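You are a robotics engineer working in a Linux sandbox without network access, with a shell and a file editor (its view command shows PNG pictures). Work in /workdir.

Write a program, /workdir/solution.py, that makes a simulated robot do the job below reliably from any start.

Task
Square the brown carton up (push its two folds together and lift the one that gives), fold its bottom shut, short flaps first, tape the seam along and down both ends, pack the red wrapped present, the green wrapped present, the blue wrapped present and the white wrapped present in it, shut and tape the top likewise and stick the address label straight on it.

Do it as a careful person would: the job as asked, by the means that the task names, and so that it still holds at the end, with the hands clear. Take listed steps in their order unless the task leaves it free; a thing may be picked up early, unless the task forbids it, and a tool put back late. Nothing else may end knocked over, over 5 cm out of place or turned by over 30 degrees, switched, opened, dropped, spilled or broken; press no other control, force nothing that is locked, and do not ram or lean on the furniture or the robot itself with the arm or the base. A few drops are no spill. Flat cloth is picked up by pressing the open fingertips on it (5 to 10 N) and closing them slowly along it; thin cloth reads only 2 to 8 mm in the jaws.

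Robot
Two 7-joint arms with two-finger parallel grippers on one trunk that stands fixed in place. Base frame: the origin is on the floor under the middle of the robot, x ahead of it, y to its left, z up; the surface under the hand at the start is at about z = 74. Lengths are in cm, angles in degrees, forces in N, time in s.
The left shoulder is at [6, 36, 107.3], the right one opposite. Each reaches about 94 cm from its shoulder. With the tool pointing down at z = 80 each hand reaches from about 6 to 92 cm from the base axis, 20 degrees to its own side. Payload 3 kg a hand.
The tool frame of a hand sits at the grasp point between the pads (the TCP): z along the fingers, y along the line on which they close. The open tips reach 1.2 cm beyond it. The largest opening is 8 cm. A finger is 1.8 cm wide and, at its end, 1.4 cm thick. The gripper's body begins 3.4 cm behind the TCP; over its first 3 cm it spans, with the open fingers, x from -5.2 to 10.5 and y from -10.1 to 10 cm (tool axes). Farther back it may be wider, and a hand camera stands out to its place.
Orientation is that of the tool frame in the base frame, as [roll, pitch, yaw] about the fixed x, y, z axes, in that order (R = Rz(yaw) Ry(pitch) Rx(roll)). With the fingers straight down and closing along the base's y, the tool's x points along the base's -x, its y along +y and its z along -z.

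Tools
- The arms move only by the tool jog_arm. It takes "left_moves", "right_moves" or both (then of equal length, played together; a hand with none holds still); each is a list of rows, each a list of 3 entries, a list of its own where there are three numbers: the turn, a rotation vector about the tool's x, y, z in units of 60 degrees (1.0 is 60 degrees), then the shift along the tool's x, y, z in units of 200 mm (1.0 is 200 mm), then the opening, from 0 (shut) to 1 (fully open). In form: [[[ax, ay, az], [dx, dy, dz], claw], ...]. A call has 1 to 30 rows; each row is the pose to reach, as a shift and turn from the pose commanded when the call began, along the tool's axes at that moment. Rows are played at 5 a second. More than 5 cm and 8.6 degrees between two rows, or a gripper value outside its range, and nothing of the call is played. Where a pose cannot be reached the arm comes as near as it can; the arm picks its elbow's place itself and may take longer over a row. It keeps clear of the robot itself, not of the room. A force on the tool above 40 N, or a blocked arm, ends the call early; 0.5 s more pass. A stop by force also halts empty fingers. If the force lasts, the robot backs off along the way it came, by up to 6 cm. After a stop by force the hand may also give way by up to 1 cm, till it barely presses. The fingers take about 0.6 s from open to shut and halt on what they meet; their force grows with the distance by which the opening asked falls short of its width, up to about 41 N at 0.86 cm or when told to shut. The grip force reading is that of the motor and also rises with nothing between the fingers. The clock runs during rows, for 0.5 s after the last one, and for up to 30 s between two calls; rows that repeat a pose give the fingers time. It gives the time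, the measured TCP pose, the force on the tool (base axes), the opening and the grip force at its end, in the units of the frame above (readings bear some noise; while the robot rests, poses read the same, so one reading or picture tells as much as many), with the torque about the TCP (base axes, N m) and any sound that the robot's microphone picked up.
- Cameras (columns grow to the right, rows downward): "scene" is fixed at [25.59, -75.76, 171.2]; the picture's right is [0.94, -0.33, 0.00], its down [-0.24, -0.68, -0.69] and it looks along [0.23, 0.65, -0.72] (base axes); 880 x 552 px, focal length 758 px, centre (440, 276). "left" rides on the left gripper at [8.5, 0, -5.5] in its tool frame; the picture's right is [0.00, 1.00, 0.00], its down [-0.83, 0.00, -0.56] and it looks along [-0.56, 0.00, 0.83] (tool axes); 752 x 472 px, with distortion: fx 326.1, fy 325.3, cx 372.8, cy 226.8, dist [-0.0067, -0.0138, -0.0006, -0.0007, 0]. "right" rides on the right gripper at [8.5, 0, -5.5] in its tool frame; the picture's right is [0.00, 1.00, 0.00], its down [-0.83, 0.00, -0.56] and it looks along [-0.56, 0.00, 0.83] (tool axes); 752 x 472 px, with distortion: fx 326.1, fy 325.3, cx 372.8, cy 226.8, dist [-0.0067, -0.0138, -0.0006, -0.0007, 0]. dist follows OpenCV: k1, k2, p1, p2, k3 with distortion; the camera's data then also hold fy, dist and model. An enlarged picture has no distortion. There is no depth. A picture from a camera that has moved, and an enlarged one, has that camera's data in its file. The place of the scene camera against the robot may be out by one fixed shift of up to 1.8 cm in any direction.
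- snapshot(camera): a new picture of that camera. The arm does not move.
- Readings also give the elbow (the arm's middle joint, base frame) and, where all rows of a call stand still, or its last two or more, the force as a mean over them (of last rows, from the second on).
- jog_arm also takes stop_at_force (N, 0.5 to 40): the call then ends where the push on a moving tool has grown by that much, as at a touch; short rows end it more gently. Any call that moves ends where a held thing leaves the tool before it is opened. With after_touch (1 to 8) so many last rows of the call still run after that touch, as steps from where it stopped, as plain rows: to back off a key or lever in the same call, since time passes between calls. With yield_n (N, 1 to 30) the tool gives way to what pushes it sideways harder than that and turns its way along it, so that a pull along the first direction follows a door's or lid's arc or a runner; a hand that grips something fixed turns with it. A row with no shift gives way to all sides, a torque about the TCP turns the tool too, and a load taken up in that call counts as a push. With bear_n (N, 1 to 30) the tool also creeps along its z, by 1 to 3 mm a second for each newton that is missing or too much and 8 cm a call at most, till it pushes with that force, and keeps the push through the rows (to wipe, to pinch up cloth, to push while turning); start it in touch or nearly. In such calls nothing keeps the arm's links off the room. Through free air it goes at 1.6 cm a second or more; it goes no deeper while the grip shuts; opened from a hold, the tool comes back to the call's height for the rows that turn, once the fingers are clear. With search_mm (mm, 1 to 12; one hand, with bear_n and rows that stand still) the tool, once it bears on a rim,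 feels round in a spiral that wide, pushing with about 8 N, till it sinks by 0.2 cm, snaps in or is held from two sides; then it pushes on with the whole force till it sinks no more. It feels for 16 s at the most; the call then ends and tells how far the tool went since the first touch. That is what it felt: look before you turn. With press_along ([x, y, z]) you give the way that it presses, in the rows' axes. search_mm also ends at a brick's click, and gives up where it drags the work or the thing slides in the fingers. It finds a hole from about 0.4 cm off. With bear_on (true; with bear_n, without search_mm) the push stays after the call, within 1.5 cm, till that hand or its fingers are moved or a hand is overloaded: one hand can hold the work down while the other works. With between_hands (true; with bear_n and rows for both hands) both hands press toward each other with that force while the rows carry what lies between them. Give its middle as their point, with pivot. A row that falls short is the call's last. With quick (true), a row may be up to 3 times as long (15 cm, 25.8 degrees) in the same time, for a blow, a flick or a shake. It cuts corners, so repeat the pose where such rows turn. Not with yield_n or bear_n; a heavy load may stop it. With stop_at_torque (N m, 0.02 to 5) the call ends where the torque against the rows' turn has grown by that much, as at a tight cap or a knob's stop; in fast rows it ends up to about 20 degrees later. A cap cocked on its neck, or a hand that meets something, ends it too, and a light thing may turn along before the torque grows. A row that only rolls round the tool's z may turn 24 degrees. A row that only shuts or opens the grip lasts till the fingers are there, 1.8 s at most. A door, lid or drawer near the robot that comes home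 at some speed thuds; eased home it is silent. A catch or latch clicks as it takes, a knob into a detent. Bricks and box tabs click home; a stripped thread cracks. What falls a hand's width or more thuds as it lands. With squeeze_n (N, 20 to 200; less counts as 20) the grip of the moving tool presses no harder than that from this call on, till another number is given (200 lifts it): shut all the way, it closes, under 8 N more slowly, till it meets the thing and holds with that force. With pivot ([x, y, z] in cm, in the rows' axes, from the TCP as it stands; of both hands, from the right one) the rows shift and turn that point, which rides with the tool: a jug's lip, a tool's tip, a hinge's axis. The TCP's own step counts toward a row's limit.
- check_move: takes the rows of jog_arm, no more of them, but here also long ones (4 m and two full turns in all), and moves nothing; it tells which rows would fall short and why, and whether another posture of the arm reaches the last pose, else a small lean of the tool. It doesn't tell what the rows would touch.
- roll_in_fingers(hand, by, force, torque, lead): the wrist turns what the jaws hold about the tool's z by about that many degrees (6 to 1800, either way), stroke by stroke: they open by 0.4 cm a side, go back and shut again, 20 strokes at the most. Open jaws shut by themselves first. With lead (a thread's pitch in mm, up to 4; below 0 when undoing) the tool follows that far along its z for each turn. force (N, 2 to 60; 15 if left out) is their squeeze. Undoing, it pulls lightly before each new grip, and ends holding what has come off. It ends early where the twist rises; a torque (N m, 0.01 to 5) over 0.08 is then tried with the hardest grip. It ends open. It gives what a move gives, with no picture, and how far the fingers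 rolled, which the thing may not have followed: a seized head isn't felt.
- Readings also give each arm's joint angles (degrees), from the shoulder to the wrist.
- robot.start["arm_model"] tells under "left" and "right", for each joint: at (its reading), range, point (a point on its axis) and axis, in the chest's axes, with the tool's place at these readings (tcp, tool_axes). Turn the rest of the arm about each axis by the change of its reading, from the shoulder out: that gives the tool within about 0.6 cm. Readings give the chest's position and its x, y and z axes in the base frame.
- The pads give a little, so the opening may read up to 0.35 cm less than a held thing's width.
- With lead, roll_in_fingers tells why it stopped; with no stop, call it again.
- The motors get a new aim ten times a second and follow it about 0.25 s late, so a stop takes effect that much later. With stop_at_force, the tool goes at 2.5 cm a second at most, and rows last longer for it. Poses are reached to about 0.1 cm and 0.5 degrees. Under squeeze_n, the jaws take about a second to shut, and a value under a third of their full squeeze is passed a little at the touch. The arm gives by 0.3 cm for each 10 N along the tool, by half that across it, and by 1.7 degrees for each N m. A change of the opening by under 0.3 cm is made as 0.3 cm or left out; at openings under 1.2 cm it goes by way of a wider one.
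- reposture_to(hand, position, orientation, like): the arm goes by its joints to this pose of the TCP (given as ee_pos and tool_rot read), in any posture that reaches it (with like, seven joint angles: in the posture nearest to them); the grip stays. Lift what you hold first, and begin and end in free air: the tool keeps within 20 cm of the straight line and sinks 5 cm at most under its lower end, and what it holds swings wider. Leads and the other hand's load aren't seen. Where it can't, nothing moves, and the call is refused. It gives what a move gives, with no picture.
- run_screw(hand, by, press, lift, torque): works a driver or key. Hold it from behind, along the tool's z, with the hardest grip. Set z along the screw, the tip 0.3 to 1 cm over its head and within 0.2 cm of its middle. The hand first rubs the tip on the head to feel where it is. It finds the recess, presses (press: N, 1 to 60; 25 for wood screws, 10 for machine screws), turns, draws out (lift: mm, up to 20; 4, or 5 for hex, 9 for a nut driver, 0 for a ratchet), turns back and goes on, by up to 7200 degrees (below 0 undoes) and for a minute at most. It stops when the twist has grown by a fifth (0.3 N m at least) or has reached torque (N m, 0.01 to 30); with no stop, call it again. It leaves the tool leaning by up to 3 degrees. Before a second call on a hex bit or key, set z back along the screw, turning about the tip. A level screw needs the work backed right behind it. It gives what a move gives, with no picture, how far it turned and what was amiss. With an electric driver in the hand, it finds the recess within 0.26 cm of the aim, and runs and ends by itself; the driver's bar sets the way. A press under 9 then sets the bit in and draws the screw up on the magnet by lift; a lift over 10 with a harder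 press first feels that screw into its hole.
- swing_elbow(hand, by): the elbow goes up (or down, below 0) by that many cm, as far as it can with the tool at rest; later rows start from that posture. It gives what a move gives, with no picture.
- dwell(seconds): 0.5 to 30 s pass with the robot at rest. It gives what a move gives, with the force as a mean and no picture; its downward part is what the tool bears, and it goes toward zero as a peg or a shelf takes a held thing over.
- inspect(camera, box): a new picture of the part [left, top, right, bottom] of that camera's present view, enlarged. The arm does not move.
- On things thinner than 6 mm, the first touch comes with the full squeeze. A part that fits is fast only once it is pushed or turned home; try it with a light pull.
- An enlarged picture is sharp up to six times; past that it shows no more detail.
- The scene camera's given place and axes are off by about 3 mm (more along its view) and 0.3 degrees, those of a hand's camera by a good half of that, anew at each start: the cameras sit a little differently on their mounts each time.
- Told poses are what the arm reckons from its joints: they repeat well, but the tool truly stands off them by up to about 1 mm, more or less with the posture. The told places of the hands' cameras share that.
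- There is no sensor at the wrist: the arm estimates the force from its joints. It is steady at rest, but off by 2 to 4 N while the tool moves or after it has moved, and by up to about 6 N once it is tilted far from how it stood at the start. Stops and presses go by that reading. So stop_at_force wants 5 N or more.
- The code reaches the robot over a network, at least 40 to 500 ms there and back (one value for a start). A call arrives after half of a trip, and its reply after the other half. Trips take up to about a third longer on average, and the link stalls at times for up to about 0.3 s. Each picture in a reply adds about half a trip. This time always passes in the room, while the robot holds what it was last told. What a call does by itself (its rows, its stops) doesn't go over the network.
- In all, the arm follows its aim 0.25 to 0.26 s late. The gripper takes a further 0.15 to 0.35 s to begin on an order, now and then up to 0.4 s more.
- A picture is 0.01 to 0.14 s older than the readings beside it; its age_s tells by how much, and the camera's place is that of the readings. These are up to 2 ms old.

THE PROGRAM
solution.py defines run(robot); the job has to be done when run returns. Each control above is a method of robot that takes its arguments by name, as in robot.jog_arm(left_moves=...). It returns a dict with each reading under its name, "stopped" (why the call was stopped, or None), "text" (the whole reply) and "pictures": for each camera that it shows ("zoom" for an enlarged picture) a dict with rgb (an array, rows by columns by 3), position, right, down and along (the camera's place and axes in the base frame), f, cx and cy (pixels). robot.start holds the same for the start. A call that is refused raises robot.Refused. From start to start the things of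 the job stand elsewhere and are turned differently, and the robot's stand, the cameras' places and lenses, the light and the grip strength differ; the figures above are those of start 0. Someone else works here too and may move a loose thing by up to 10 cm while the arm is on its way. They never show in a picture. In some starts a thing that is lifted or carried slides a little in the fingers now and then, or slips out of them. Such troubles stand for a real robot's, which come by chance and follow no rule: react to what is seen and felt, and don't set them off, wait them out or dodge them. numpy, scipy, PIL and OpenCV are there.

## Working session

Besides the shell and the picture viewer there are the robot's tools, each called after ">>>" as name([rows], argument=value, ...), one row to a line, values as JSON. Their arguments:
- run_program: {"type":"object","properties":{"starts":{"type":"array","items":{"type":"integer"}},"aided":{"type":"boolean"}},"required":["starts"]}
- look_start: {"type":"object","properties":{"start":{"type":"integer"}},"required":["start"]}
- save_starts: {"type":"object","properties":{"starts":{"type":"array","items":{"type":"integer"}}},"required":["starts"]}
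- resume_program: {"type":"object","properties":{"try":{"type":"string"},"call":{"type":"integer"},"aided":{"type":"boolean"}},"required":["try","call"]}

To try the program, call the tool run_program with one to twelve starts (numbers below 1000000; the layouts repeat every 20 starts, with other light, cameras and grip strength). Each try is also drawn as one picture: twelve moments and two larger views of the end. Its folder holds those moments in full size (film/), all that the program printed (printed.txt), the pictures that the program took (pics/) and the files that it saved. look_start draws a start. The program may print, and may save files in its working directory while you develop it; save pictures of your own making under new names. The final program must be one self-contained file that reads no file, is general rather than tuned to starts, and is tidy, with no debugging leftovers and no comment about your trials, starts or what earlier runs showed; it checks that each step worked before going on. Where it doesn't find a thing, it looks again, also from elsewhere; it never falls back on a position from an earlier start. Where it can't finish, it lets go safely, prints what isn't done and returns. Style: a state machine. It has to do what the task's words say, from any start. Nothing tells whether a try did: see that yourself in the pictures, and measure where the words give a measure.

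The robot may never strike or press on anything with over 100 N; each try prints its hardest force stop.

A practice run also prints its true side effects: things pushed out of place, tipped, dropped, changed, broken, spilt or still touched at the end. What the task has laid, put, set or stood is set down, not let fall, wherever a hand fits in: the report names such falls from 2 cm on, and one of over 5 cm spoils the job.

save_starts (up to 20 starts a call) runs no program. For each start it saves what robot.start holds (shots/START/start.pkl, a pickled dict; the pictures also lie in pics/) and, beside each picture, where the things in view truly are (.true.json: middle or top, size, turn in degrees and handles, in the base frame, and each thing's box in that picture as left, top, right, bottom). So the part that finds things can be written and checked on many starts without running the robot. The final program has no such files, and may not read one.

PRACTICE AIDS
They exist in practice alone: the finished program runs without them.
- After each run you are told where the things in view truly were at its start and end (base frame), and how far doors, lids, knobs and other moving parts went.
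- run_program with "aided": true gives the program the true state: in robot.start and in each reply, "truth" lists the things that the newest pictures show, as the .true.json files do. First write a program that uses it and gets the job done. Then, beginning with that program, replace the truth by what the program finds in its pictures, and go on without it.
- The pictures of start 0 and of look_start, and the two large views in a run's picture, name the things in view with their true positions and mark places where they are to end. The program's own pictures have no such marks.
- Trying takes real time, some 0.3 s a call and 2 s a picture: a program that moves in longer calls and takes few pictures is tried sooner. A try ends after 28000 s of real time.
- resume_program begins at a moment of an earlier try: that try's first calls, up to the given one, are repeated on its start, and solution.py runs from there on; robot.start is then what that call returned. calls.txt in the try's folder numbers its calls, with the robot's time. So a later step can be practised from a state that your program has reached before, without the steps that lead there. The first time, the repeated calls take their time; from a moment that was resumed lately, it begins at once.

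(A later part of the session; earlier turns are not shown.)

>>> run_program(starts=[300,301,302,303,304,305,306,307,308,309,310,311])

```text
start 300: the program ran to its end; ended at 918 s after 453 calls; force stops 0; side effects: none; picture: runs/081_start300/film.png
truly, at the start (base frame, cm): brown carton middle [62.3, -3.4, 74.2], turned -173.0 degrees; wrapped present middle [56.3, 33.1, 76.5], turned -129.0 degrees; brown carton inside top [61.7, 1.0, 81.8], turned -173.0 degrees; wrapped present middle [49.6, 25.7, 76.7], turned -136.0 degrees; wrapped present middle [50.0, 38.7, 76.2], turned -134.0 degrees; wrapped present middle [43.3, 31.3, 76.4], turned -127.0 degrees; address label middle [70.4, 24.5, 81.5], turned -90.0 degrees; brown carton back top flap middle [48.6, -14.1, 75.1], turned to 0.0 degrees (shut 90.0, open 0.0); present board middle [49.8, 32.2, 74.4], turned -132.0 degrees; brown carton front top flap middle [63.4, -12.2, 74.2], turned to 0.0 degrees (shut 90.0, open 0.0); brown carton left top flap middle [66.8, -11.3, 74.8], turned to 0.0 degrees (shut 90.0, open 0.0); brown carton back wall middle [47.4, -5.3, 75.1], turned to 178.0 degrees (shut 90.0, open 0.0); brown carton left wall middle [65.8, -2.9, 74.8], turned to 2.0 degrees (shut 90.0, open 0.0); red tape gun middle [58.5, -38.0, 76.9], turned 10.0 degrees; brown carton back bottom flap middle [46.3, 3.5, 75.1], turned to 0.0 degrees (shut 90.0, open 0.0); brown carton front bottom flap middle [61.1, 5.4, 74.2], turned to 0.0 degrees (shut 90.0, open 0.0)
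truly, at the end (base frame, cm): brown carton middle [56.7, 11.2, 79.2], turned 1.0 degrees; address label middle [56.6, 7.1, 84.5], turned -89.0 degrees; brown carton left top flap middle [49.8, 3.6, 83.9], turned to 90.0 degrees (shut 90.0, open 0.0); brown carton back top flap middle [57.5, -0.3, 84.3], turned to 90.2 degrees (shut 90.0, open 0.0); brown carton front top flap middle [56.8, 7.4, 84.3], turned to 90.3 degrees (shut 90.0, open 0.0); brown carton left wall middle [46.0, 3.3, 79.2], turned to 87.4 degrees (shut 90.0, open 0.0); brown carton right top flap middle [64.5, 3.4, 83.9], turned to 90.0 degrees (shut 90.0, open 0.0); brown carton back wall middle [57.6, -4.2, 79.2], turned to 92.6 degrees (shut 90.0, open 0.0); present board middle [49.8, 32.2, 74.4], turned -132.0 degrees
truly, parts that move: brown carton back top flap turns from 90 (shut) to 0 (open) degrees: 0 at the start, -125.4 to 90.3 on the way, 90.2 at the end; brown carton front top flap turns from 90 (shut) to 0 (open) degrees: 0 at the start, -125.7 to 90.3 on the way, 90.3 at the end; brown carton left top flap turns from 90 (shut) to 0 (open) degrees: 0 at the start, -0.6 to 118.2 on the way, 90 at the end; brown carton back wall turns from 90 (shut) to 0 (open) degrees: 178 at the start, 45.1 to 178 on the way, 92.6 at the end; brown carton left wall turns from 90 (shut) to 0 (open) degrees: 2 at the start, 2 to 134.9 on the way, 87.4 at the end; brown carton back bottom flap turns from 90 (shut) to 0 (open) degrees: 0 at the start, -17.2 to 90.3 on the way, 90 at the end; brown carton front bottom flap turns from 90 (shut) to 0 (open) degrees: 0 at the start, -5 to 90.3 on the way, 90 at the end; brown carton left bottom flap turns from 90 (shut) to 0 (open) degrees: 0 at the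 start, 0 to 119.6 on the way, 89.7 at the end
hold_flaps_shut: the long flaps are not shut
take_gun: stopped in row 8 (right hand): the held thing left the tool
All done.

start 301: the program ran to its end; ended at 951 s after 424 calls; force stops 0; side effects: none; picture: runs/081_start301/film.png
truly, at the start (base frame, cm): brown carton middle [53.0, -2.3, 74.2], turned -99.0 degrees; wrapped present middle [45.2, 17.6, 76.5], turned 143.0 degrees; brown carton inside top [48.6, -1.6, 81.8], turned -99.0 degrees; wrapped present middle [37.6, 24.0, 76.7], turned 136.0 degrees; wrapped present middle [50.6, 24.0, 76.2], turned 138.0 degrees; wrapped present middle [43.0, 30.4, 76.4], turned 145.0 degrees; address label middle [64.3, 25.5, 81.5], turned -106.0 degrees; brown carton back top flap middle [59.4, -18.5, 75.1], turned to 0.0 degrees (shut 90.0, open 0.0); present board middle [44.1, 24.0, 74.4], turned 140.0 degrees; brown carton right top flap middle [58.4, -22.0, 74.4], turned to -0.0 degrees (shut 90.0, open 0.0); brown carton back wall middle [50.6, -17.1, 75.1], turned to 178.0 degrees (shut 90.0, open 0.0); brown carton right wall middle [50.0, -20.6, 74.4], turned to 2.0 degrees (shut 90.0, open 0.0); brown carton front top flap middle [61.8, -3.8, 74.2], turned to 0.0 degrees (shut 90.0, open 0.0); carton leaflet middle [82.0, -5.8, 87.3], turned -89.0 degrees; brown carton back bottom flap middle [41.9, -15.7, 75.1], turned to 0.0 degrees (shut 90.0, open 0.0); brown carton left top flap middle [62.0, -0.2, 74.8], turned to 0.0 degrees (shut 90.0, open 0.0)
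truly, at the end (base frame, cm): brown carton middle [40.9, -3.3, 79.2], turned 29.0 degrees; address label middle [42.8, -6.8, 84.5], turned -61.0 degrees; brown carton front top flap middle [42.7, -6.7, 84.3], turned to 90.3 degrees (shut 90.0, open 0.0); brown carton back top flap middle [47.0, -13.2, 84.3], turned to 90.1 degrees (shut 90.0, open 0.0); brown carton right top flap middle [51.4, -6.5, 83.9], turned to 90.0 degrees (shut 90.0, open 0.0); brown carton left top flap middle [38.3, -13.3, 83.9], turned to 90.0 degrees (shut 90.0, open 0.0); brown carton right wall middle [54.6, -4.6, 79.2], turned to 87.4 degrees (shut 90.0, open 0.0); brown carton left wall middle [35.0, -15.3, 79.2], turned to 87.4 degrees (shut 90.0, open 0.0); brown carton back wall middle [48.8, -16.5, 79.2], turned to 92.6 degrees (shut 90.0, open 0.0); present board middle [44.1, 24.0, 74.4], turned 140.0 degrees
truly, parts that move: brown carton back top flap turns from 90 (shut) to 0 (open) degrees: 0 at the start, -125.6 to 90.3 on the way, 90.1 at the end; brown carton right top flap turns from 90 (shut) to 0 (open) degrees: -0 at the start, -0 to 118.6 on the way, 90 at the end; brown carton back wall turns from 90 (shut) to 0 (open) degrees: 178 at the start, 45.1 to 178 on the way, 92.6 at the end; brown carton right wall turns from 90 (shut) to 0 (open) degrees: 2 at the start, 2 to 134.9 on the way, 87.4 at the end; brown carton front top flap turns from 90 (shut) to 0 (open) degrees: 0 at the start, -125.7 to 90.3 on the way, 90.3 at the end; brown carton back bottom flap turns from 90 (shut) to 0 (open) degrees: 0 at the start, -19.5 to 90.3 on the way, 90 at the end; brown carton left top flap turns from 90 (shut) to 0 (open) degrees: 0 at the start, -0.3 to 118.3 on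 the way, 90 at the end; brown carton left wall turns from 90 (shut) to 0 (open) degrees: 2 at the start, 2 to 134.9 on the way, 87.4 at the end
All done.

start 302: the program ran to its end; ended at 781 s after 382 calls; force stops 0; side effects: none; picture: runs/081_start302/film.png
truly, at the start (base frame, cm): brown carton middle [52.7, -1.7, 74.2], turned -85.0 degrees; wrapped present middle [42.3, 19.1, 76.5], turned 93.0 degrees; brown carton inside top [48.3, -2.1, 81.8], turned -85.0 degrees; wrapped present middle [42.3, 29.1, 76.7], turned 86.0 degrees; wrapped present middle [50.7, 19.1, 76.2], turned 88.0 degrees; wrapped present middle [50.7, 29.1, 76.4], turned 95.0 degrees; address label middle [73.4, 28.8, 81.5], turned -113.0 degrees; brown carton back top flap middle [62.9, -15.9, 75.1], turned to 0.0 degrees (shut 90.0, open 0.0); brown carton back wall middle [54.1, -16.7, 75.1], turned to 178.0 degrees (shut 90.0, open 0.0); brown carton right wall middle [54.4, -20.2, 74.4], turned to 2.0 degrees (shut 90.0, open 0.0); brown carton front top flap middle [61.6, -0.9, 74.2], turned to 0.0 degrees (shut 90.0, open 0.0); brown carton left top flap middle [60.9, 2.5, 74.8], turned to 0.0 degrees (shut 90.0, open 0.0); brown carton left wall middle [52.4, 1.8, 74.8], turned to 2.0 degrees (shut 90.0, open 0.0); brown carton back bottom flap middle [45.2, -17.4, 75.1], turned to 0.0 degrees (shut 90.0, open 0.0); brown carton right bottom flap middle [45.9, -20.9, 74.4], turned to -0.0 degrees (shut 90.0, open 0.0); brown carton front bottom flap middle [43.9, -2.5, 74.2], turned to 0.0 degrees (shut 90.0, open 0.0)
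truly, at the end (base frame, cm): brown carton middle [57.7, 4.7, 79.2], turned 0.0 degrees; address label middle [57.7, 0.8, 84.5], turned -90.0 degrees; brown carton left top flap middle [50.7, -2.8, 83.9], turned to 90.0 degrees (shut 90.0, open 0.0); brown carton front top flap middle [57.8, 0.9, 84.3], turned to 90.3 degrees (shut 90.0, open 0.0); brown carton back top flap middle [58.5, -6.8, 84.3], turned to 90.2 degrees (shut 90.0, open 0.0); brown carton left wall middle [46.9, -3.0, 79.2], turned to 87.4 degrees (shut 90.0, open 0.0); brown carton right top flap middle [65.5, -3.1, 83.9], turned to 90.0 degrees (shut 90.0, open 0.0); brown carton back wall middle [58.5, -10.6, 79.2], turned to 92.6 degrees (shut 90.0, open 0.0); present board middle [46.5, 24.1, 74.4], turned 90.0 degrees
truly, parts that move: brown carton back top flap turns from 90 (shut) to 0 (open) degrees: 0 at the start, -124.8 to 90.3 on the way, 90.2 at the end; brown carton back wall turns from 90 (shut) to 0 (open) degrees: 178 at the start, 45.1 to 178 on the way, 92.6 at the end; brown carton right wall turns from 90 (shut) to 0 (open) degrees: 2 at the start, 2 to 134.9 on the way, 87.4 at the end; brown carton front top flap turns from 90 (shut) to 0 (open) degrees: 0 at the start, -125.8 to 90.3 on the way, 90.3 at the end; brown carton left top flap turns from 90 (shut) to 0 (open) degrees: 0 at the start, -0.8 to 117.5 on the way, 90 at the end; brown carton left wall turns from 90 (shut) to 0 (open) degrees: 2 at the start, 2 to 134.9 on the way, 87.4 at the end; brown carton back bottom flap turns from 90 (shut) to 0 (open) degrees: 0 at the start, -14.7 to 90.3 on the way, 90 at the end; brown carton right bottom flap turns from 90 (shut) to 0 (open) degrees: -0 at the start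, -0 to 119.6 on the way, 89.7 at the end
All done.

start 303: the program ran to its end; ended at 774 s after 401 calls; force stops 0; side effects: none; picture: runs/081_start303/film.png
truly, at the start (base frame, cm): brown carton middle [68.6, 6.0, 74.2], turned -87.0 degrees; wrapped present middle [55.0, 27.5, 76.5], turned 93.0 degrees; brown carton inside top [64.2, 5.8, 81.8], turned -87.0 degrees; wrapped present middle [55.1, 37.5, 76.7], turned 86.0 degrees; wrapped present middle [63.4, 27.4, 76.2], turned 88.0 degrees; wrapped present middle [63.5, 37.4, 76.4], turned 95.0 degrees; address label middle [83.7, 26.4, 81.5], turned -79.0 degrees; brown carton back bottom flap middle [60.4, -9.4, 75.1], turned to 0.0 degrees (shut 90.0, open 0.0); brown carton right bottom flap middle [61.0, -12.9, 74.4], turned to -0.0 degrees (shut 90.0, open 0.0); brown carton back wall middle [69.3, -9.0, 75.1], turned to 178.0 degrees (shut 90.0, open 0.0); brown carton right wall middle [69.5, -12.5, 74.4], turned to 2.0 degrees (shut 90.0, open 0.0); brown carton front bottom flap middle [59.7, 5.6, 74.2], turned to 0.0 degrees (shut 90.0, open 0.0); brown carton right top flap middle [78.0, -12.1, 74.4], turned to -0.0 degrees (shut 90.0, open 0.0); brown carton back top flap middle [78.2, -8.5, 75.1], turned to 0.0 degrees (shut 90.0, open 0.0); red tape gun middle [69.9, -32.0, 76.9], turned -6.0 degrees; present board middle [59.3, 32.4, 74.4], turned 90.0 degrees
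truly, at the end (base frame, cm): brown carton middle [58.7, 8.3, 79.2], turned 1.0 degrees; address label middle [58.6, 4.4, 84.5], turned -89.0 degrees; brown carton left top flap middle [51.7, 0.7, 83.9], turned to 90.0 degrees (shut 90.0, open 0.0); brown carton back top flap middle [59.4, -3.2, 84.3], turned to 90.2 degrees (shut 90.0, open 0.0); brown carton front top flap middle [58.8, 4.5, 84.3], turned to 90.3 degrees (shut 90.0, open 0.0); brown carton left wall middle [47.9, 0.5, 79.2], turned to 87.9 degrees (shut 90.0, open 0.0); brown carton right top flap middle [66.5, 0.6, 83.9], turned to 90.0 degrees (shut 90.0, open 0.0); brown carton back wall middle [59.5, -7.0, 79.2], turned to 92.1 degrees (shut 90.0, open 0.0)
truly, parts that move: brown carton back bottom flap turns from 90 (shut) to 0 (open) degrees: 0 at the start, -15.2 to 90.3 on the way, 90 at the end; brown carton right bottom flap turns from 90 (shut) to 0 (open) degrees: -0 at the start, -0 to 118.3 on the way, 89.7 at the end; brown carton back wall turns from 90 (shut) to 0 (open) degrees: 178 at the start, 45 to 178 on the way, 92.1 at the end; brown carton right wall turns from 90 (shut) to 0 (open) degrees: 2 at the start, 2 to 135 on the way, 87.9 at the end; brown carton front bottom flap turns from 90 (shut) to 0 (open) degrees: 0 at the start, -3.8 to 90.3 on the way, 90 at the end; brown carton right top flap turns from 90 (shut) to 0 (open) degrees: -0 at the start, -0 to 118.6 on the way, 90 at the end; brown carton back top flap turns from 90 (shut) to 0 (open) degrees: 0 at the start, -124.9 to 90.3 on the way, 90.2 at the end; brown carton left bottom flap turns from 90 (shut) to 0 (open) degrees: 0 at the start, 0 to 119.1 on the way, 89.7 at the end
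All done.

start 304: the program ran to its end; ended at 925 s after 414 calls; force stops 0; side effects: none; picture: runs/081_start304/film.png
truly, at the start (base frame, cm): brown carton middle [57.1, -10.6, 74.2], turned -75.0 degrees; wrapped present middle [45.0, 24.7, 76.5], turned -9.0 degrees; brown carton inside top [52.8, -11.8, 81.8], turned -75.0 degrees; wrapped present middle [54.8, 22.6, 76.7], turned -16.0 degrees; wrapped present middle [43.3, 16.5, 76.2], turned -14.0 degrees; wrapped present middle [53.1, 14.4, 76.4], turned -7.0 degrees; address label middle [73.9, 22.5, 81.5], turned -91.0 degrees; brown carton back bottom flap middle [52.4, -27.4, 75.1], turned to 0.0 degrees (shut 90.0, open 0.0); brown carton back wall middle [61.0, -25.1, 75.1], turned to 178.0 degrees (shut 90.0, open 0.0); brown carton right bottom flap middle [53.6, -30.7, 74.4], turned to -0.0 degrees (shut 90.0, open 0.0); brown carton right wall middle [61.9, -28.5, 74.4], turned to 2.0 degrees (shut 90.0, open 0.0); brown carton back top flap middle [69.5, -22.8, 75.1], turned to 0.0 degrees (shut 90.0, open 0.0); brown carton front bottom flap middle [48.5, -12.9, 74.2], turned to 0.0 degrees (shut 90.0, open 0.0); brown carton right top flap middle [70.1, -26.3, 74.4], turned to -0.0 degrees (shut 90.0, open 0.0); brown carton left bottom flap middle [48.0, -9.4, 74.8], turned to 0.0 degrees (shut 90.0, open 0.0); present board middle [49.0, 19.5, 74.4], turned -12.0 degrees
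truly, at the end (base frame, cm): brown carton middle [49.0, -13.4, 79.2], turned 19.0 degrees; address label middle [50.3, -17.4, 84.5], turned -71.0 degrees; brown carton front top flap middle [50.2, -17.0, 84.3], turned to 90.3 degrees (shut 90.0, open 0.0); brown carton left top flap middle [44.8, -22.8, 83.9], turned to 90.0 degrees (shut 90.0, open 0.0); brown carton right top flap middle [58.8, -18.3, 83.9], turned to 90.0 degrees (shut 90.0, open 0.0); brown carton back top flap middle [53.4, -24.1, 84.3], turned to 90.1 degrees (shut 90.0, open 0.0); brown carton left wall middle [41.2, -24.2, 79.2], turned to 87.4 degrees (shut 90.0, open 0.0); present board middle [49.0, 19.5, 74.4], turned -12.0 degrees; brown carton right wall middle [62.4, -16.9, 79.2], turned to 87.4 degrees (shut 90.0, open 0.0)
truly, parts that move: brown carton back bottom flap turns from 90 (shut) to 0 (open) degrees: 0 at the start, -17.1 to 90.3 on the way, 90 at the end; brown carton back wall turns from 90 (shut) to 0 (open) degrees: 178 at the start, 45 to 178 on the way, 92.6 at the end; brown carton right bottom flap turns from 90 (shut) to 0 (open) degrees: -0 at the start, -0 to 119.1 on the way, 89.7 at the end; brown carton right wall turns from 90 (shut) to 0 (open) degrees: 2 at the start, 2 to 135 on the way, 87.4 at the end; brown carton back top flap turns from 90 (shut) to 0 (open) degrees: 0 at the start, -125.2 to 90.3 on the way, 90.1 at the end; brown carton front bottom flap turns from 90 (shut) to 0 (open) degrees: 0 at the start, -3.2 to 90.3 on the way, 90 at the end; brown carton right top flap turns from 90 (shut) to 0 (open) degrees: -0 at the start, -0 to 117.7 on the way, 90 at the end; brown carton left bottom flap turns from 90 (shut) to 0 (open) degrees: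 0 at the start, 0 to 119.2 on the way, 89.7 at the end
All done.

start 305: the program ran to its end; ended at 906 s after 485 calls; force stops 0; side effects: none; picture: runs/081_start305/film.png
truly, at the start (base frame, cm): brown carton middle [52.6, -7.0, 74.2], turned -71.0 degrees; wrapped present middle [53.8, 29.3, 76.5], turned -63.0 degrees; brown carton inside top [48.4, -8.4, 81.8], turned -71.0 degrees; wrapped present middle [57.9, 20.2, 76.7], turned -70.0 degrees; wrapped present middle [46.1, 25.9, 76.2], turned -68.0 degrees; wrapped present middle [50.2, 16.8, 76.4], turned -61.0 degrees; address label middle [71.0, 25.5, 81.5], turned -76.0 degrees; label feeder middle [73.5, 26.2, 77.7], turned -76.0 degrees; present board middle [52.0, 23.0, 74.4], turned -66.0 degrees; brown carton back top flap middle [65.9, -18.2, 75.1], turned to 0.0 degrees (shut 90.0, open 0.0); brown carton back wall middle [57.5, -21.1, 75.1], turned to 178.0 degrees (shut 90.0, open 0.0); brown carton right top flap middle [66.7, -21.7, 74.4], turned to -0.0 degrees (shut 90.0, open 0.0); brown carton right wall middle [58.7, -24.5, 74.4], turned to 2.0 degrees (shut 90.0, open 0.0); red tape gun middle [60.9, -42.9, 76.9], turned 13.0 degrees; brown carton back bottom flap middle [49.1, -24.0, 75.1], turned to 0.0 degrees (shut 90.0, open 0.0); brown carton right bottom flap middle [50.7, -27.2, 74.4], turned to -0.0 degrees (shut 90.0, open 0.0)
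truly, at the end (base frame, cm): brown carton middle [46.2, -0.7, 79.2], turned 23.0 degrees; address label middle [47.8, -4.4, 84.5], turned -66.0 degrees; brown carton right top flap middle [56.3, -4.9, 83.9], turned to 90.0 degrees (shut 90.0, open 0.0); brown carton front top flap middle [47.7, -4.3, 84.3], turned to 90.3 degrees (shut 90.0, open 0.0); brown carton back top flap middle [51.3, -11.1, 84.3], turned to 90.1 degrees (shut 90.0, open 0.0); brown carton right wall middle [59.8, -3.3, 79.2], turned to 87.4 degrees (shut 90.0, open 0.0); brown carton left top flap middle [42.6, -10.4, 83.9], turned to 90.0 degrees (shut 90.0, open 0.0); brown carton back wall middle [52.8, -14.6, 79.2], turned to 92.6 degrees (shut 90.0, open 0.0); brown carton left wall middle [39.2, -12.1, 79.2], turned to 87.4 degrees (shut 90.0, open 0.0); present board middle [52.0, 23.0, 74.4], turned -66.0 degrees; carton leaflet middle [88.4, -8.4, 87.3], turned -98.0 degrees; red tape gun middle [61.0, -42.8, 76.9], turned 13.0 degrees; label feeder middle [73.5, 26.2, 77.7], turned -76.0 degrees
truly, parts that move: brown carton back top flap turns from 90 (shut) to 0 (open) degrees: 0 at the start, -125.8 to 90.3 on the way, 90.1 at the end; brown carton back wall turns from 90 (shut) to 0 (open) degrees: 178 at the start, 45.1 to 178 on the way, 92.6 at the end; brown carton right top flap turns from 90 (shut) to 0 (open) degrees: -0 at the start, -0 to 117.3 on the way, 90 at the end; brown carton right wall turns from 90 (shut) to 0 (open) degrees: 2 at the start, 2 to 134.9 on the way, 87.4 at the end; brown carton back bottom flap turns from 90 (shut) to 0 (open) degrees: 0 at the start, -13.6 to 90.3 on the way, 90 at the end; brown carton right bottom flap turns from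 90 (shut) to 0 (open) degrees: -0 at the start, -0 to 119.1 on the way, 89.7 at the end; brown carton front bottom flap turns from 90 (shut) to 0 (open) degrees: 0 at the start, -5.1 to 90.3 on the way, 90 at the end; brown carton left bottom flap turns from 90 (shut) to 0 (open) degrees: 0 at the start, 0 to 119.7 on the way, 89.7 at the end
pack: stopped in row 1 (left hand): the held thing left the tool
park: stopped in row 2 (left hand): the arm was blocked
take_label: left hand out of reach, approached as far as the arm can
take_label: left hand out of reach, approached as far as the arm can
take_label: left hand out of reach, approached as far as the arm can
take_label: left hand out of reach, approached as far as the arm can
All done.

start 306: the program ran to its end; ended at 826 s after 407 calls; force stops 0; side effects: none; picture: runs/081_start306/film.png
truly, at the start (base frame, cm): brown carton middle [47.6, -9.4, 74.2], turned -63.0 degrees; wrapped present middle [37.7, 16.5, 76.5], turned 97.0 degrees; brown carton inside top [43.7, -11.4, 81.8], turned -63.0 degrees; wrapped present middle [36.9, 26.4, 76.7], turned 90.0 degrees; wrapped present middle [46.1, 17.1, 76.2], turned 92.0 degrees; wrapped present middle [45.3, 27.0, 76.4], turned 99.0 degrees; address label middle [65.1, 25.3, 81.5], turned -78.0 degrees; brown carton back top flap middle [62.4, -18.6, 75.1], turned to 0.0 degrees (shut 90.0, open 0.0); brown carton back wall middle [54.6, -22.7, 75.1], turned to 178.0 degrees (shut 90.0, open 0.0); brown carton right top flap middle [63.7, -21.9, 74.4], turned to -0.0 degrees (shut 90.0, open 0.0); brown carton right wall middle [56.2, -25.8, 74.4], turned to 2.0 degrees (shut 90.0, open 0.0); brown carton front top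 flap middle [55.5, -5.3, 74.2], turned to 0.0 degrees (shut 90.0, open 0.0); brown carton left top flap middle [53.6, -2.3, 74.8], turned to 0.0 degrees (shut 90.0, open 0.0); brown carton back bottom flap middle [46.7, -26.8, 75.1], turned to 0.0 degrees (shut 90.0, open 0.0); brown carton left wall middle [46.0, -6.3, 74.8], turned to 2.0 degrees (shut 90.0, open 0.0); brown carton right bottom flap middle [48.6, -29.7, 74.4], turned to -0.0 degrees (shut 90.0, open 0.0)
truly, at the end (base frame, cm): brown carton middle [49.7, -14.6, 79.2], turned 14.0 degrees; address label middle [50.7, -18.4, 84.5], turned -76.0 degrees; brown carton front top flap middle [50.7, -18.3, 84.3], turned to 90.2 degrees (shut 90.0, open 0.0); brown carton left top flap middle [44.7, -23.6, 83.9], turned to 89.9 degrees (shut 90.0, open 0.0); brown carton right top flap middle [59.1, -20.3, 83.9], turned to 89.9 degrees (shut 90.0, open 0.0); brown carton back top flap middle [53.2, -25.6, 84.3], turned to 90.2 degrees (shut 90.0, open 0.0); present board middle [41.5, 21.8, 74.4], turned 94.0 degrees; brown carton left wall middle [41.1, -24.7, 79.2], turned to 87.4 degrees (shut 90.0, open 0.0); brown carton right wall middle [62.8, -19.2, 79.2], turned to 87.4 degrees (shut 90.0, open 0.0)
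truly, parts that move: brown carton back top flap turns from 90 (shut) to 0 (open) degrees: 0 at the start, -125.3 to 90.3 on the way, 90.2 at the end; brown carton back wall turns from 90 (shut) to 0 (open) degrees: 178 at the start, 45.5 to 178 on the way, 92.6 at the end; brown carton right top flap turns from 90 (shut) to 0 (open) degrees: -0 at the start, -0 to 120 on the way, 89.9 at the end; brown carton right wall turns from 90 (shut) to 0 (open) degrees: 2 at the start, 2 to 134.5 on the way, 87.4 at the end; brown carton front top flap turns from 90 (shut) to 0 (open) degrees: 0 at the start, -126.3 to 90.3 on the way, 90.2 at the end; brown carton left top flap turns from 90 (shut) to 0 (open) degrees: 0 at the start, -0.8 to 119.2 on the way, 89.9 at the end; brown carton back bottom flap turns from 90 (shut) to 0 (open) degrees: 0 at the start, -13.3 to 90.3 on the way, 90 at the end; brown carton left wall turns from 90 (shut) to 0 (open) degrees: 2 at the start, 2 to 134.5 on the way, 87.4 at the end
All done.

start 307: the program ran to its end; ended at 837 s after 450 calls; force stops 0; side effects: none; picture: runs/081_start307/film.png
truly, at the start (base frame, cm): brown carton middle [65.4, -2.5, 74.2], turned -116.0 degrees; wrapped present middle [60.7, 30.6, 76.5], turned -101.0 degrees; brown carton inside top [61.4, -0.6, 81.8], turned -116.0 degrees; wrapped present middle [58.2, 20.9, 76.7], turned -108.0 degrees; wrapped present middle [52.5, 32.7, 76.2], turned -106.0 degrees; wrapped present middle [50.1, 23.0, 76.4], turned -99.0 degrees; address label middle [75.4, 19.5, 81.5], turned -90.0 degrees; brown carton back wall middle [58.8, -16.0, 75.1], turned to 178.0 degrees (shut 90.0, open 0.0); brown carton back bottom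 flap middle [50.8, -12.1, 75.1], turned to 0.0 degrees (shut 90.0, open 0.0); brown carton right wall middle [57.3, -19.2, 74.4], turned to 2.0 degrees (shut 90.0, open 0.0); brown carton right bottom flap middle [49.6, -15.4, 74.4], turned to -0.0 degrees (shut 90.0, open 0.0); brown carton back top flap middle [66.8, -19.9, 75.1], turned to 0.0 degrees (shut 90.0, open 0.0); brown carton right top flap middle [64.9, -22.9, 74.4], turned to -0.0 degrees (shut 90.0, open 0.0); brown carton front bottom flap middle [57.4, 1.4, 74.2], turned to 0.0 degrees (shut 90.0, open 0.0); brown carton left wall middle [66.9, 0.6, 74.8], turned to 2.0 degrees (shut 90.0, open 0.0); brown carton left bottom flap middle [59.3, 4.4, 74.8], turned to 0.0 degrees (shut 90.0, open 0.0)
truly, at the end (base frame, cm): brown carton middle [59.0, 6.2, 79.2], turned 0.0 degrees; address label middle [59.0, 2.2, 84.5], turned -89.0 degrees; brown carton left top flap middle [52.0, -1.3, 83.9], turned to 89.9 degrees (shut 90.0, open 0.0); brown carton back top flap middle [59.7, -5.3, 84.3], turned to 90.2 degrees (shut 90.0, open 0.0); brown carton front top flap middle [59.0, 2.4, 84.3], turned to 90.2 degrees (shut 90.0, open 0.0); brown carton left wall middle [48.2, -1.5, 79.2], turned to 87.4 degrees (shut 90.0, open 0.0); brown carton right top flap middle [66.7, -1.6, 83.9], turned to 89.9 degrees (shut 90.0, open 0.0); brown carton back wall middle [59.7, -9.1, 79.2], turned to 92.6 degrees (shut 90.0, open 0.0); present board middle [55.4, 26.8, 74.4], turned -104.0 degrees
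truly, parts that move: brown carton back wall turns from 90 (shut) to 0 (open) degrees: 178 at the start, 45 to 178 on the way, 92.6 at the end; brown carton back bottom flap turns from 90 (shut) to 0 (open) degrees: 0 at the start, -11.9 to 90.3 on the way, 90 at the end; brown carton right wall turns from 90 (shut) to 0 (open) degrees: 2 at the start, 2 to 135 on the way, 87.4 at the end; brown carton right bottom flap turns from 90 (shut) to 0 (open) degrees: -0 at the start, -0 to 123.3 on the way, 89.7 at the end; brown carton back top flap turns from 90 (shut) to 0 (open) degrees: 0 at the start, -125.6 to 90.3 on the way, 90.2 at the end; brown carton right top flap turns from 90 (shut) to 0 (open) degrees: -0 at the start, -0 to 118.1 on the way, 89.9 at the end; brown carton front bottom flap turns from 90 (shut) to 0 (open) degrees: 0 at the start, -5.3 to 90.3 on the way, 90 at the end; brown carton left wall turns from 90 (shut) to 0 (open) degrees: 2 at the start, 2 to 135 on the way, 87.4 at the end
hold_flaps_shut: the long flaps are not shut
hold_flaps_shut: the long flaps are not shut
All done.

start 308: the program ran to its end; ended at 760 s after 398 calls; force stops 0; side effects: none; picture: runs/081_start308/film.png
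truly, at the start (base frame, cm): brown carton middle [51.9, -9.2, 74.2], turned -114.0 degrees; wrapped present middle [37.4, 21.9, 76.5], turned 6.0 degrees; brown carton inside top [47.9, -7.4, 81.8], turned -114.0 degrees; wrapped present middle [47.4, 22.4, 76.7], turned -1.0 degrees; wrapped present middle [37.8, 13.5, 76.2], turned 1.0 degrees; wrapped present middle [47.8, 14.0, 76.4], turned 8.0 degrees; address label middle [65.8, 24.2, 81.5], turned -72.0 degrees; present board middle [42.6, 18.0, 74.4], turned 3.0 degrees; label feeder middle [68.3, 25.0, 77.7], turned -72.0 degrees; carton leaflet middle [82.5, -14.8, 87.3], turned -77.0 degrees; brown carton left top flap middle [61.1, -9.5, 74.8], turned to 0.0 degrees (shut 90.0, open 0.0); brown carton front top flap middle [60.0, -12.9, 74.2], turned to 0.0 degrees (shut 90.0, open 0.0); brown carton left wall middle [53.4, -6.0, 74.8], turned to 2.0 degrees (shut 90.0, open 0.0); brown carton back top flap middle [53.9, -26.5, 75.1], turned to 0.0 degrees (shut 90.0, open 0.0); brown carton left bottom flap middle [45.7, -2.5, 74.8], turned to 0.0 degrees (shut 90.0, open 0.0); brown carton back wall middle [45.8, -22.9, 75.1], turned to 178.0 degrees (shut 90.0, open 0.0)
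truly, at the end (base frame, cm): brown carton middle [49.1, -13.9, 79.2], turned 13.0 degrees; address label middle [49.8, -17.8, 84.5], turned -76.0 degrees; brown carton front top flap middle [50.0, -17.6, 84.3], turned to 90.2 degrees (shut 90.0, open 0.0); brown carton left top flap middle [44.0, -22.8, 83.9], turned to 89.9 degrees (shut 90.0, open 0.0); brown carton right top flap middle [58.4, -19.8, 83.9], turned to 89.9 degrees (shut 90.0, open 0.0); brown carton back top flap middle [52.4, -25.0, 84.3], turned to 90.2 degrees (shut 90.0, open 0.0); brown carton left wall middle [40.3, -23.8, 79.2], turned to 87.4 degrees (shut 90.0, open 0.0); present board middle [42.6, 18.0, 74.4], turned 3.0 degrees; brown carton right wall middle [62.1, -18.8, 79.2], turned to 87.4 degrees (shut 90.0, open 0.0)
truly, parts that move: brown carton left top flap turns from 90 (shut) to 0 (open) degrees: 0 at the start, -0.6 to 119.5 on the way, 89.9 at the end; brown carton front top flap turns from 90 (shut) to 0 (open) degrees: 0 at the start, -126.2 to 90.3 on the way, 90.2 at the end; brown carton left wall turns from 90 (shut) to 0 (open) degrees: 2 at the start, 2 to 134.9 on the way, 87.4 at the end; brown carton back top flap turns from 90 (shut) to 0 (open) degrees: 0 at the start, -124.1 to 90.3 on the way, 90.2 at the end; brown carton left bottom flap turns from 90 (shut) to 0 (open) degrees: 0 at the start, 0 to 120.1 on the way, 89.7 at the end; brown carton back wall turns from 90 (shut) to 0 (open) degrees: 178 at the start, 45.1 to 178 on the way, 92.6 at the end; brown carton right top flap turns from 90 (shut) to 0 (open) degrees: -0 at the start, -0 to 118.2 on the way, 89.9 at the end; brown carton right wall turns from 90 (shut) to 0 (open) degrees: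 2 at the start, 2 to 134.9 on the way, 87.4 at the end
All done.

start 309: the program ran to its end; ended at 870 s after 418 calls; force stops 0; side effects: none; picture: runs/081_start309/film.png
truly, at the start (base frame, cm): brown carton middle [63.3, -9.0, 74.2], turned -108.0 degrees; wrapped present middle [48.6, 24.2, 76.5], turned -6.0 degrees; brown carton inside top [59.0, -7.6, 81.8], turned -108.0 degrees; wrapped present middle [58.5, 22.7, 76.7], turned -13.0 degrees; wrapped present middle [47.3, 15.9, 76.2], turned -11.0 degrees; wrapped present middle [57.2, 14.4, 76.4], turned -4.0 degrees; address label middle [77.8, 20.1, 81.5], turned -79.0 degrees; brown carton back wall middle [58.6, -23.2, 75.1], turned to 178.0 degrees (shut 90.0, open 0.0); brown carton back bottom flap middle [50.1, -20.5, 75.1], turned to 0.0 degrees (shut 90.0, open 0.0); brown carton right wall middle [57.4, -26.6, 74.4], turned to 2.0 degrees (shut 90.0, open 0.0); brown carton right bottom flap middle [49.4, -23.9, 74.4], turned to -0.0 degrees (shut 90.0, open 0.0); brown carton back top flap middle [67.0, -26.0, 75.1], turned to 0.0 degrees (shut 90.0, open 0.0); brown carton front bottom flap middle [54.8, -6.2, 74.2], turned to 0.0 degrees (shut 90.0, open 0.0); present board middle [52.9, 19.3, 74.4], turned -9.0 degrees; brown carton right top flap middle [65.5, -29.2, 74.4], turned to -0.0 degrees (shut 90.0, open 0.0); brown carton left wall middle [64.4, -5.7, 74.8], turned to 2.0 degrees (shut 90.0, open 0.0)
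truly, at the end (base frame, cm): brown carton middle [52.6, -14.2, 79.2], turned 11.0 degrees; address label middle [53.3, -18.4, 84.5], turned -79.0 degrees; brown carton front top flap middle [53.3, -18.0, 84.3], turned to 90.2 degrees (shut 90.0, open 0.0); brown carton left top flap middle [47.1, -22.9, 83.9], turned to 89.9 degrees (shut 90.0, open 0.0); brown carton back top flap middle [55.4, -25.4, 84.3], turned to 90.2 degrees (shut 90.0, open 0.0); brown carton right top flap middle [61.6, -20.5, 83.9], turned to 89.9 degrees (shut 90.0, open 0.0); brown carton left wall middle [43.4, -23.8, 79.2], turned to 87.5 degrees (shut 90.0, open 0.0); present board middle [52.9, 19.3, 74.4], turned -9.0 degrees
truly, parts that move: brown carton back wall turns from 90 (shut) to 0 (open) degrees: 178 at the start, 45.4 to 178 on the way, 92.5 at the end; brown carton back bottom flap turns from 90 (shut) to 0 (open) degrees: 0 at the start, -14.4 to 90.3 on the way, 90 at the end; brown carton right wall turns from 90 (shut) to 0 (open) degrees: 2 at the start, 2 to 134.6 on the way, 87.5 at the end; brown carton right bottom flap turns from 90 (shut) to 0 (open) degrees: -0 at the start, -0 to 118.7 on the way, 89.7 at the end; brown carton back top flap turns from 90 (shut) to 0 (open) degrees: 0 at the start, -125.7 to 90.3 on the way, 90.2 at the end; brown carton front bottom flap turns from 90 (shut) to 0 (open) degrees: 0 at the start, -3.2 to 90.3 on the way, 90 at the end; brown carton right top flap turns from 90 (shut) to 0 (open) degrees: -0 at the start, -0 to 120.5 on the way, 89.9 at the end; brown carton left wall turns from 90 (shut) to 0 (open) degrees: 2 at the start, 2 to 134.6 on the way, 87.5 at the end
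tape: stopped in row 13 (right hand): the held thing left the tool
All done.

start 310: the program ran to its end; ended at 928 s after 440 calls; force stops 0; side effects: none; picture: runs/081_start310/film.png
truly, at the start (base frame, cm): brown carton middle [61.5, -6.0, 74.2], turned -90.0 degrees; wrapped present middle [60.7, 24.4, 76.5], turned -83.0 degrees; brown carton inside top [57.0, -6.0, 81.8], turned -90.0 degrees; wrapped present middle [61.4, 14.4, 76.7], turned -90.0 degrees; wrapped present middle [52.4, 23.8, 76.2], turned -88.0 degrees; wrapped present middle [53.0, 13.9, 76.4], turned -81.0 degrees; address label middle [75.4, 19.5, 81.5], turned -90.0 degrees; present board middle [56.9, 19.1, 74.4], turned -86.0 degrees; label feeder middle [78.0, 19.5, 77.7], turned -90.0 degrees; brown carton back wall middle [61.5, -21.0, 75.1], turned to 178.0 degrees (shut 90.0, open 0.0); brown carton back top flap middle [70.4, -21.0, 75.1], turned to 0.0 degrees (shut 90.0, open 0.0); brown carton right wall middle [61.5, -24.5, 74.4], turned to 2.0 degrees (shut 90.0, open 0.0); brown carton back bottom flap middle [52.6, -21.0, 75.1], turned to 0.0 degrees (shut 90.0, open 0.0); brown carton right top flap middle [70.0, -24.5, 74.4], turned to -0.0 degrees (shut 90.0, open 0.0); brown carton right bottom flap middle [53.0, -24.5, 74.4], turned to -0.0 degrees (shut 90.0, open 0.0); brown carton left wall middle [61.5, -2.5, 74.8], turned to 2.0 degrees (shut 90.0, open 0.0)
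truly, at the end (base frame, cm): brown carton middle [59.5, 0.0, 79.2], turned 1.0 degrees; address label middle [59.7, -3.5, 84.5], turned -89.0 degrees; brown carton left top flap middle [52.5, -7.6, 83.9], turned to 89.8 degrees (shut 90.0, open 0.0); brown carton front top flap middle [59.5, -3.9, 84.3], turned to 90.1 degrees (shut 90.0, open 0.0); brown carton back top flap middle [60.3, -11.6, 84.3], turned to 90.1 degrees (shut 90.0, open 0.0); brown carton left wall middle [48.7, -7.8, 79.2], turned to 87.4 degrees (shut 90.0, open 0.0); brown carton right top flap middle [67.3, -7.8, 83.9], turned to 89.8 degrees (shut 90.0, open 0.0); brown carton back wall middle [60.3, -15.4, 79.2], turned to 92.6 degrees (shut 90.0, open 0.0); present board middle [56.9, 19.1, 74.4], turned -86.0 degrees
truly, parts that move: brown carton back wall turns from 90 (shut) to 0 (open) degrees: 178 at the start, 45 to 178 on the way, 92.6 at the end; brown carton back top flap turns from 90 (shut) to 0 (open) degrees: 0 at the start, -125.9 to 90.3 on the way, 90.1 at the end; brown carton right wall turns from 90 (shut) to 0 (open) degrees: 2 at the start, 2 to 135 on the way, 87.4 at the end; brown carton back bottom flap turns from 90 (shut) to 0 (open) degrees: 0 at the start, -13.1 to 90.3 on the way, 90 at the end; brown carton right top flap turns from 90 (shut) to 0 (open) degrees: -0 at the start, -0 to 115.4 on the way, 89.8 at the end; brown carton right bottom flap turns from 90 (shut) to 0 (open) degrees: -0 at the start, -0 to 121.1 on the way, 89.7 at the end; brown carton left wall turns from 90 (shut) to 0 (open) degrees: 2 at the start, 2 to 135 on the way, 87.4 at the end; brown carton front bottom flap turns from 90 (shut) to 0 (open) degrees: 0 at the start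, -4.7 to 90.3 on the way, 90 at the end
All done.

start 311: the program crashed; ended at 679 s after 468 calls; force stops 1, the hardest at 45 N; side effects: none; picture: runs/081_start311/film.png
truly, at the start (base frame, cm): brown carton middle [57.1, -8.1, 74.2], turned -91.0 degrees; wrapped present middle [46.5, 19.7, 76.5], turned 93.0 degrees; brown carton inside top [52.7, -8.0, 81.8], turned -91.0 degrees; wrapped present middle [46.6, 29.7, 76.7], turned 86.0 degrees; wrapped present middle [54.9, 19.6, 76.2], turned 88.0 degrees; wrapped present middle [55.0, 29.6, 76.4], turned 95.0 degrees; address label middle [66.6, 20.1, 81.5], turned -94.0 degrees; brown carton back wall middle [56.9, -23.1, 75.1], turned to 178.0 degrees (shut 90.0, open 0.0); brown carton back bottom flap middle [48.0, -22.9, 75.1], turned to 0.0 degrees (shut 90.0, open 0.0); brown carton front bottom flap middle [48.3, -7.9, 74.2], turned to 0.0 degrees (shut 90.0, open 0.0); brown carton left wall middle [57.2, -4.6, 74.8], turned to 2.0 degrees (shut 90.0, open 0.0); brown carton left bottom flap middle [48.7, -4.4, 74.8], turned to 0.0 degrees (shut 90.0, open 0.0); brown carton right wall middle [56.8, -26.6, 74.4], turned to 2.0 degrees (shut 90.0, open 0.0); brown carton right bottom flap middle [48.3, -26.4, 74.4], turned to -0.0 degrees (shut 90.0, open 0.0); brown carton back top flap middle [65.8, -23.2, 75.1], turned to 0.0 degrees (shut 90.0, open 0.0); brown carton front top flap middle [66.0, -8.3, 74.2], turned to 0.0 degrees (shut 90.0, open 0.0)
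truly, at the end (base frame, cm): brown carton middle [53.0, -2.7, 79.2], turned 24.0 degrees; wrapped present middle [46.5, 19.7, 76.5], turned 93.0 degrees; brown carton inside top [56.1, -9.7, 74.8], turned 24.0 degrees; wrapped present middle [46.6, 29.7, 76.7], turned 86.0 degrees; wrapped present middle [54.9, 19.6, 76.2], turned 88.0 degrees; wrapped present middle [55.0, 29.6, 76.4], turned 95.0 degrees; address label middle [66.6, 20.1, 81.5], turned -94.0 degrees; present board middle [50.8, 24.7, 74.4], turned 90.0 degrees; brown carton front top flap middle [51.6, 0.4, 86.0], turned to -63.6 degrees (shut 90.0, open 0.0); label feeder middle [69.2, 20.0, 77.7], turned -94.0 degrees; brown carton back top flap middle [61.1, -19.5, 86.2], turned to -60.2 degrees (shut 90.0, open 0.0); brown carton front bottom flap middle [54.5, -6.2, 74.2], turned to 90.2 degrees (shut 90.0, open 0.0); brown carton right top flap middle [66.6, -5.1, 87.7], turned to 1.1 degrees (shut 90.0, open 0.0); brown carton left top flap middle [46.2, -14.1, 87.7], turned to 1.3 degrees (shut 90.0, open 0.0); red tape gun middle [51.0, -26.4, 78.9], turned -148.0 degrees; brown carton right wall middle [66.6, -5.1, 79.2], turned to 87.4 degrees (shut 90.0, open 0.0)
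truly, parts that move: brown carton back wall turns from 90 (shut) to 0 (open) degrees: 178 at the start, 45 to 178 on the way, 92.6 at the end; brown carton back bottom flap turns from 90 (shut) to 0 (open) degrees: 0 at the start, -14.7 to 90.3 on the way, 90.1 at the end; brown carton front bottom flap turns from 90 (shut) to 0 (open) degrees: 0 at the start, -4.1 to 90.3 on the way, 90.2 at the end; brown carton left wall turns from 90 (shut) to 0 (open) degrees: 2 at the start, 2 to 135 on the way, 87.4 at the end; brown carton left bottom flap turns from 90 (shut) to 0 (open) degrees: 0 at the start, 0 to 121.9 on the way, 89.9 at the end; brown carton right wall turns from 90 (shut) to 0 (open) degrees: 2 at the start, 2 to 135 on the way, 87.4 at the end; brown carton right bottom flap turns from 90 (shut) to 0 (open) degrees: -0 at the start, -0 to 118.6 on the way, 89.9 at the end; brown carton back top flap turns from 90 (shut) to 0 (open) degrees: 0 at the start, -116.6 to 1.4 on the way, -60.2 at the end
stand_up: the flat carton was not found
tape: stopped in row 5 (right hand): the held thing left the tool
fetch_gun: the tape gun is out of reach
fetch_gun: the tape gun is out of reach
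fetch_gun: the tape gun is out of reach
fetch_gun: the tape gun is out of reach
fetch_gun: the tape gun is out of reach
fetch_gun: the tape gun is out of reach
fetch_gun: the tape gun is out of reach
fetch_gun: the tape gun is out of reach
turn_over: stopped in row 14 (right hand): the force on the tool passed its limit at 45 N (the readings are from after the stop)
Traceback (most recent call last):
  File "solution.py", line 2095, in run
    job.run(job.survey)
    ~~~~~~~^^^^^^^^^^^^
  File "solution.py", line 2084, in run
    state = state()
  File "solution.py", line 1902, in pack
    if not self.reach_for(name):
           ~~~~~~~~~~~~~~^^^^^^
  File "solution.py", line 1836, in reach_for
    error = self.see_presents([arms.look(LEFT)], name)
  File "solution.py", line 1819, in see_presents
    presents[name] = next(filter(None, found), presents[name])
                     ~~~~^^^^^^^^^^^^^^^^^^^^^^^^^^^^^^^^^^^^^
  File "solution.py", line 1818, in <genexpr>
    found = (find_present(view, name, self.scene.board, self.taken()) for view in views)
                                                        ~~~~~~~~~~^^
  File "solution.py", line 1339, in taken
    solids += gun_solids(scene.gun) + [scene.feeder @ FEEDER, scene.label @ LABEL]
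              ~~~~~~~~~~^^^^^^^^^^^
  File "solution.py", line 408, in gun_solids
    return [frame @ part for part in (GUN_HANDLE, GUN_ROLL, GUN_NOSE)]
            ~~~~~~^~~~~~
ValueError: matmul: Input operand 0 does not have enough dimensions (has 0, gufunc core with signature (n?,k),(k,m?)->(n?,m?) requires 1)
```

```bash
cd /workdir; cat runs/081_start311/printed.txt | head -5; ls runs/081_start311/pics | grep png | tr '\n' ' '; ls runs/081_start311/film; grep -v "jog_arm$" runs/081_start305/calls.txt | tail -30 | tr '\n' ';'
```

```text
stand_up: the flat carton was not found
tape: stopped in row 5 (right hand): the held thing left the tool
fetch_gun: the tape gun is out of reach
fetch_gun: the tape gun is out of reach
fetch_gun: the tape gun is out of reach
000_left.png 000_right.png 000_scene.png 002_left.png 003_right.png 008_left.png 009_right.png 022_left.png 023_right.png 028_left.png 029_right.png 041_left.png 042_right.png 047_left.png 048_right.png 065_left.png 066_right.png 070_left.png 071_right.png 074_left.png 075_right.png 079_left.png 080_right.png 085_left.png 086_right.png 102_left.png 103_right.png 116_left.png 117_right.png 131_left.png 132_right.png 144_left.png 145_right.png 167_left.png 168_right.png 175_right.png 177_right.png 222_left.png 223_right.png 227_right.png 241_right.png 255_right.png 261_left.png 262_right.png 267_right.png 281_right.png 295_right.png 301_left.png 302_right.png 306_right.png 314_right.png 321_right.png 326_left.png 327_right.png 332_right.png 339_right.png 346_right.png 352_left.png 353_right.png 357_right.png 364_right.png 371_right.png 377_left.png 378_right.png 382_right.png 389_right.png 396_right.png 402_left.png 403_right.png 407_right.png 414_right.png 421_right.png 427_left.png 428_right.png 432_right.png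 439_right.png 446_right.png 455_left.png 456_right.png 458_left.png 459_right.png 478_left.png 479_right.png 481_left.png 482_right.png 502_left.png 503_right.png 512_left.png 513_right.png 518_left.png 00_0s.png
01_25s.png
02_61s.png
03_85s.png
04_125s.png
05_159s.png
06_222s.png
07_281s.png
08_389s.png
09_480s.png
10_628s.png
11_679s.png
328 589.0 s snapshot;339 609.0 s snapshot;340 609.2 s snapshot;355 651.0 s dwell;359 660.0 s reposture_to;360 660.1 s snapshot;361 660.4 s snapshot;367 671.7 s snapshot;369 676.0 s snapshot;406 764.5 s snapshot;407 764.7 s snapshot;412 772.7 s snapshot;413 773.4 s snapshot;427 809.8 s snapshot;439 830.9 s snapshot;441 835.1 s swing_elbow;443 837.6 s swing_elbow;445 839.6 s swing_elbow;447 841.5 s swing_elbow;451 845.8 s snapshot;452 846.1 s snapshot;457 853.4 s snapshot;459 855.2 s snapshot;461 857.6 s snapshot;466 867.2 s snapshot;467 867.5 s snapshot;473 881.3 s snapshot;474 881.5 s snapshot;480 894.0 s snapshot;481 894.2 s snapshot;
```

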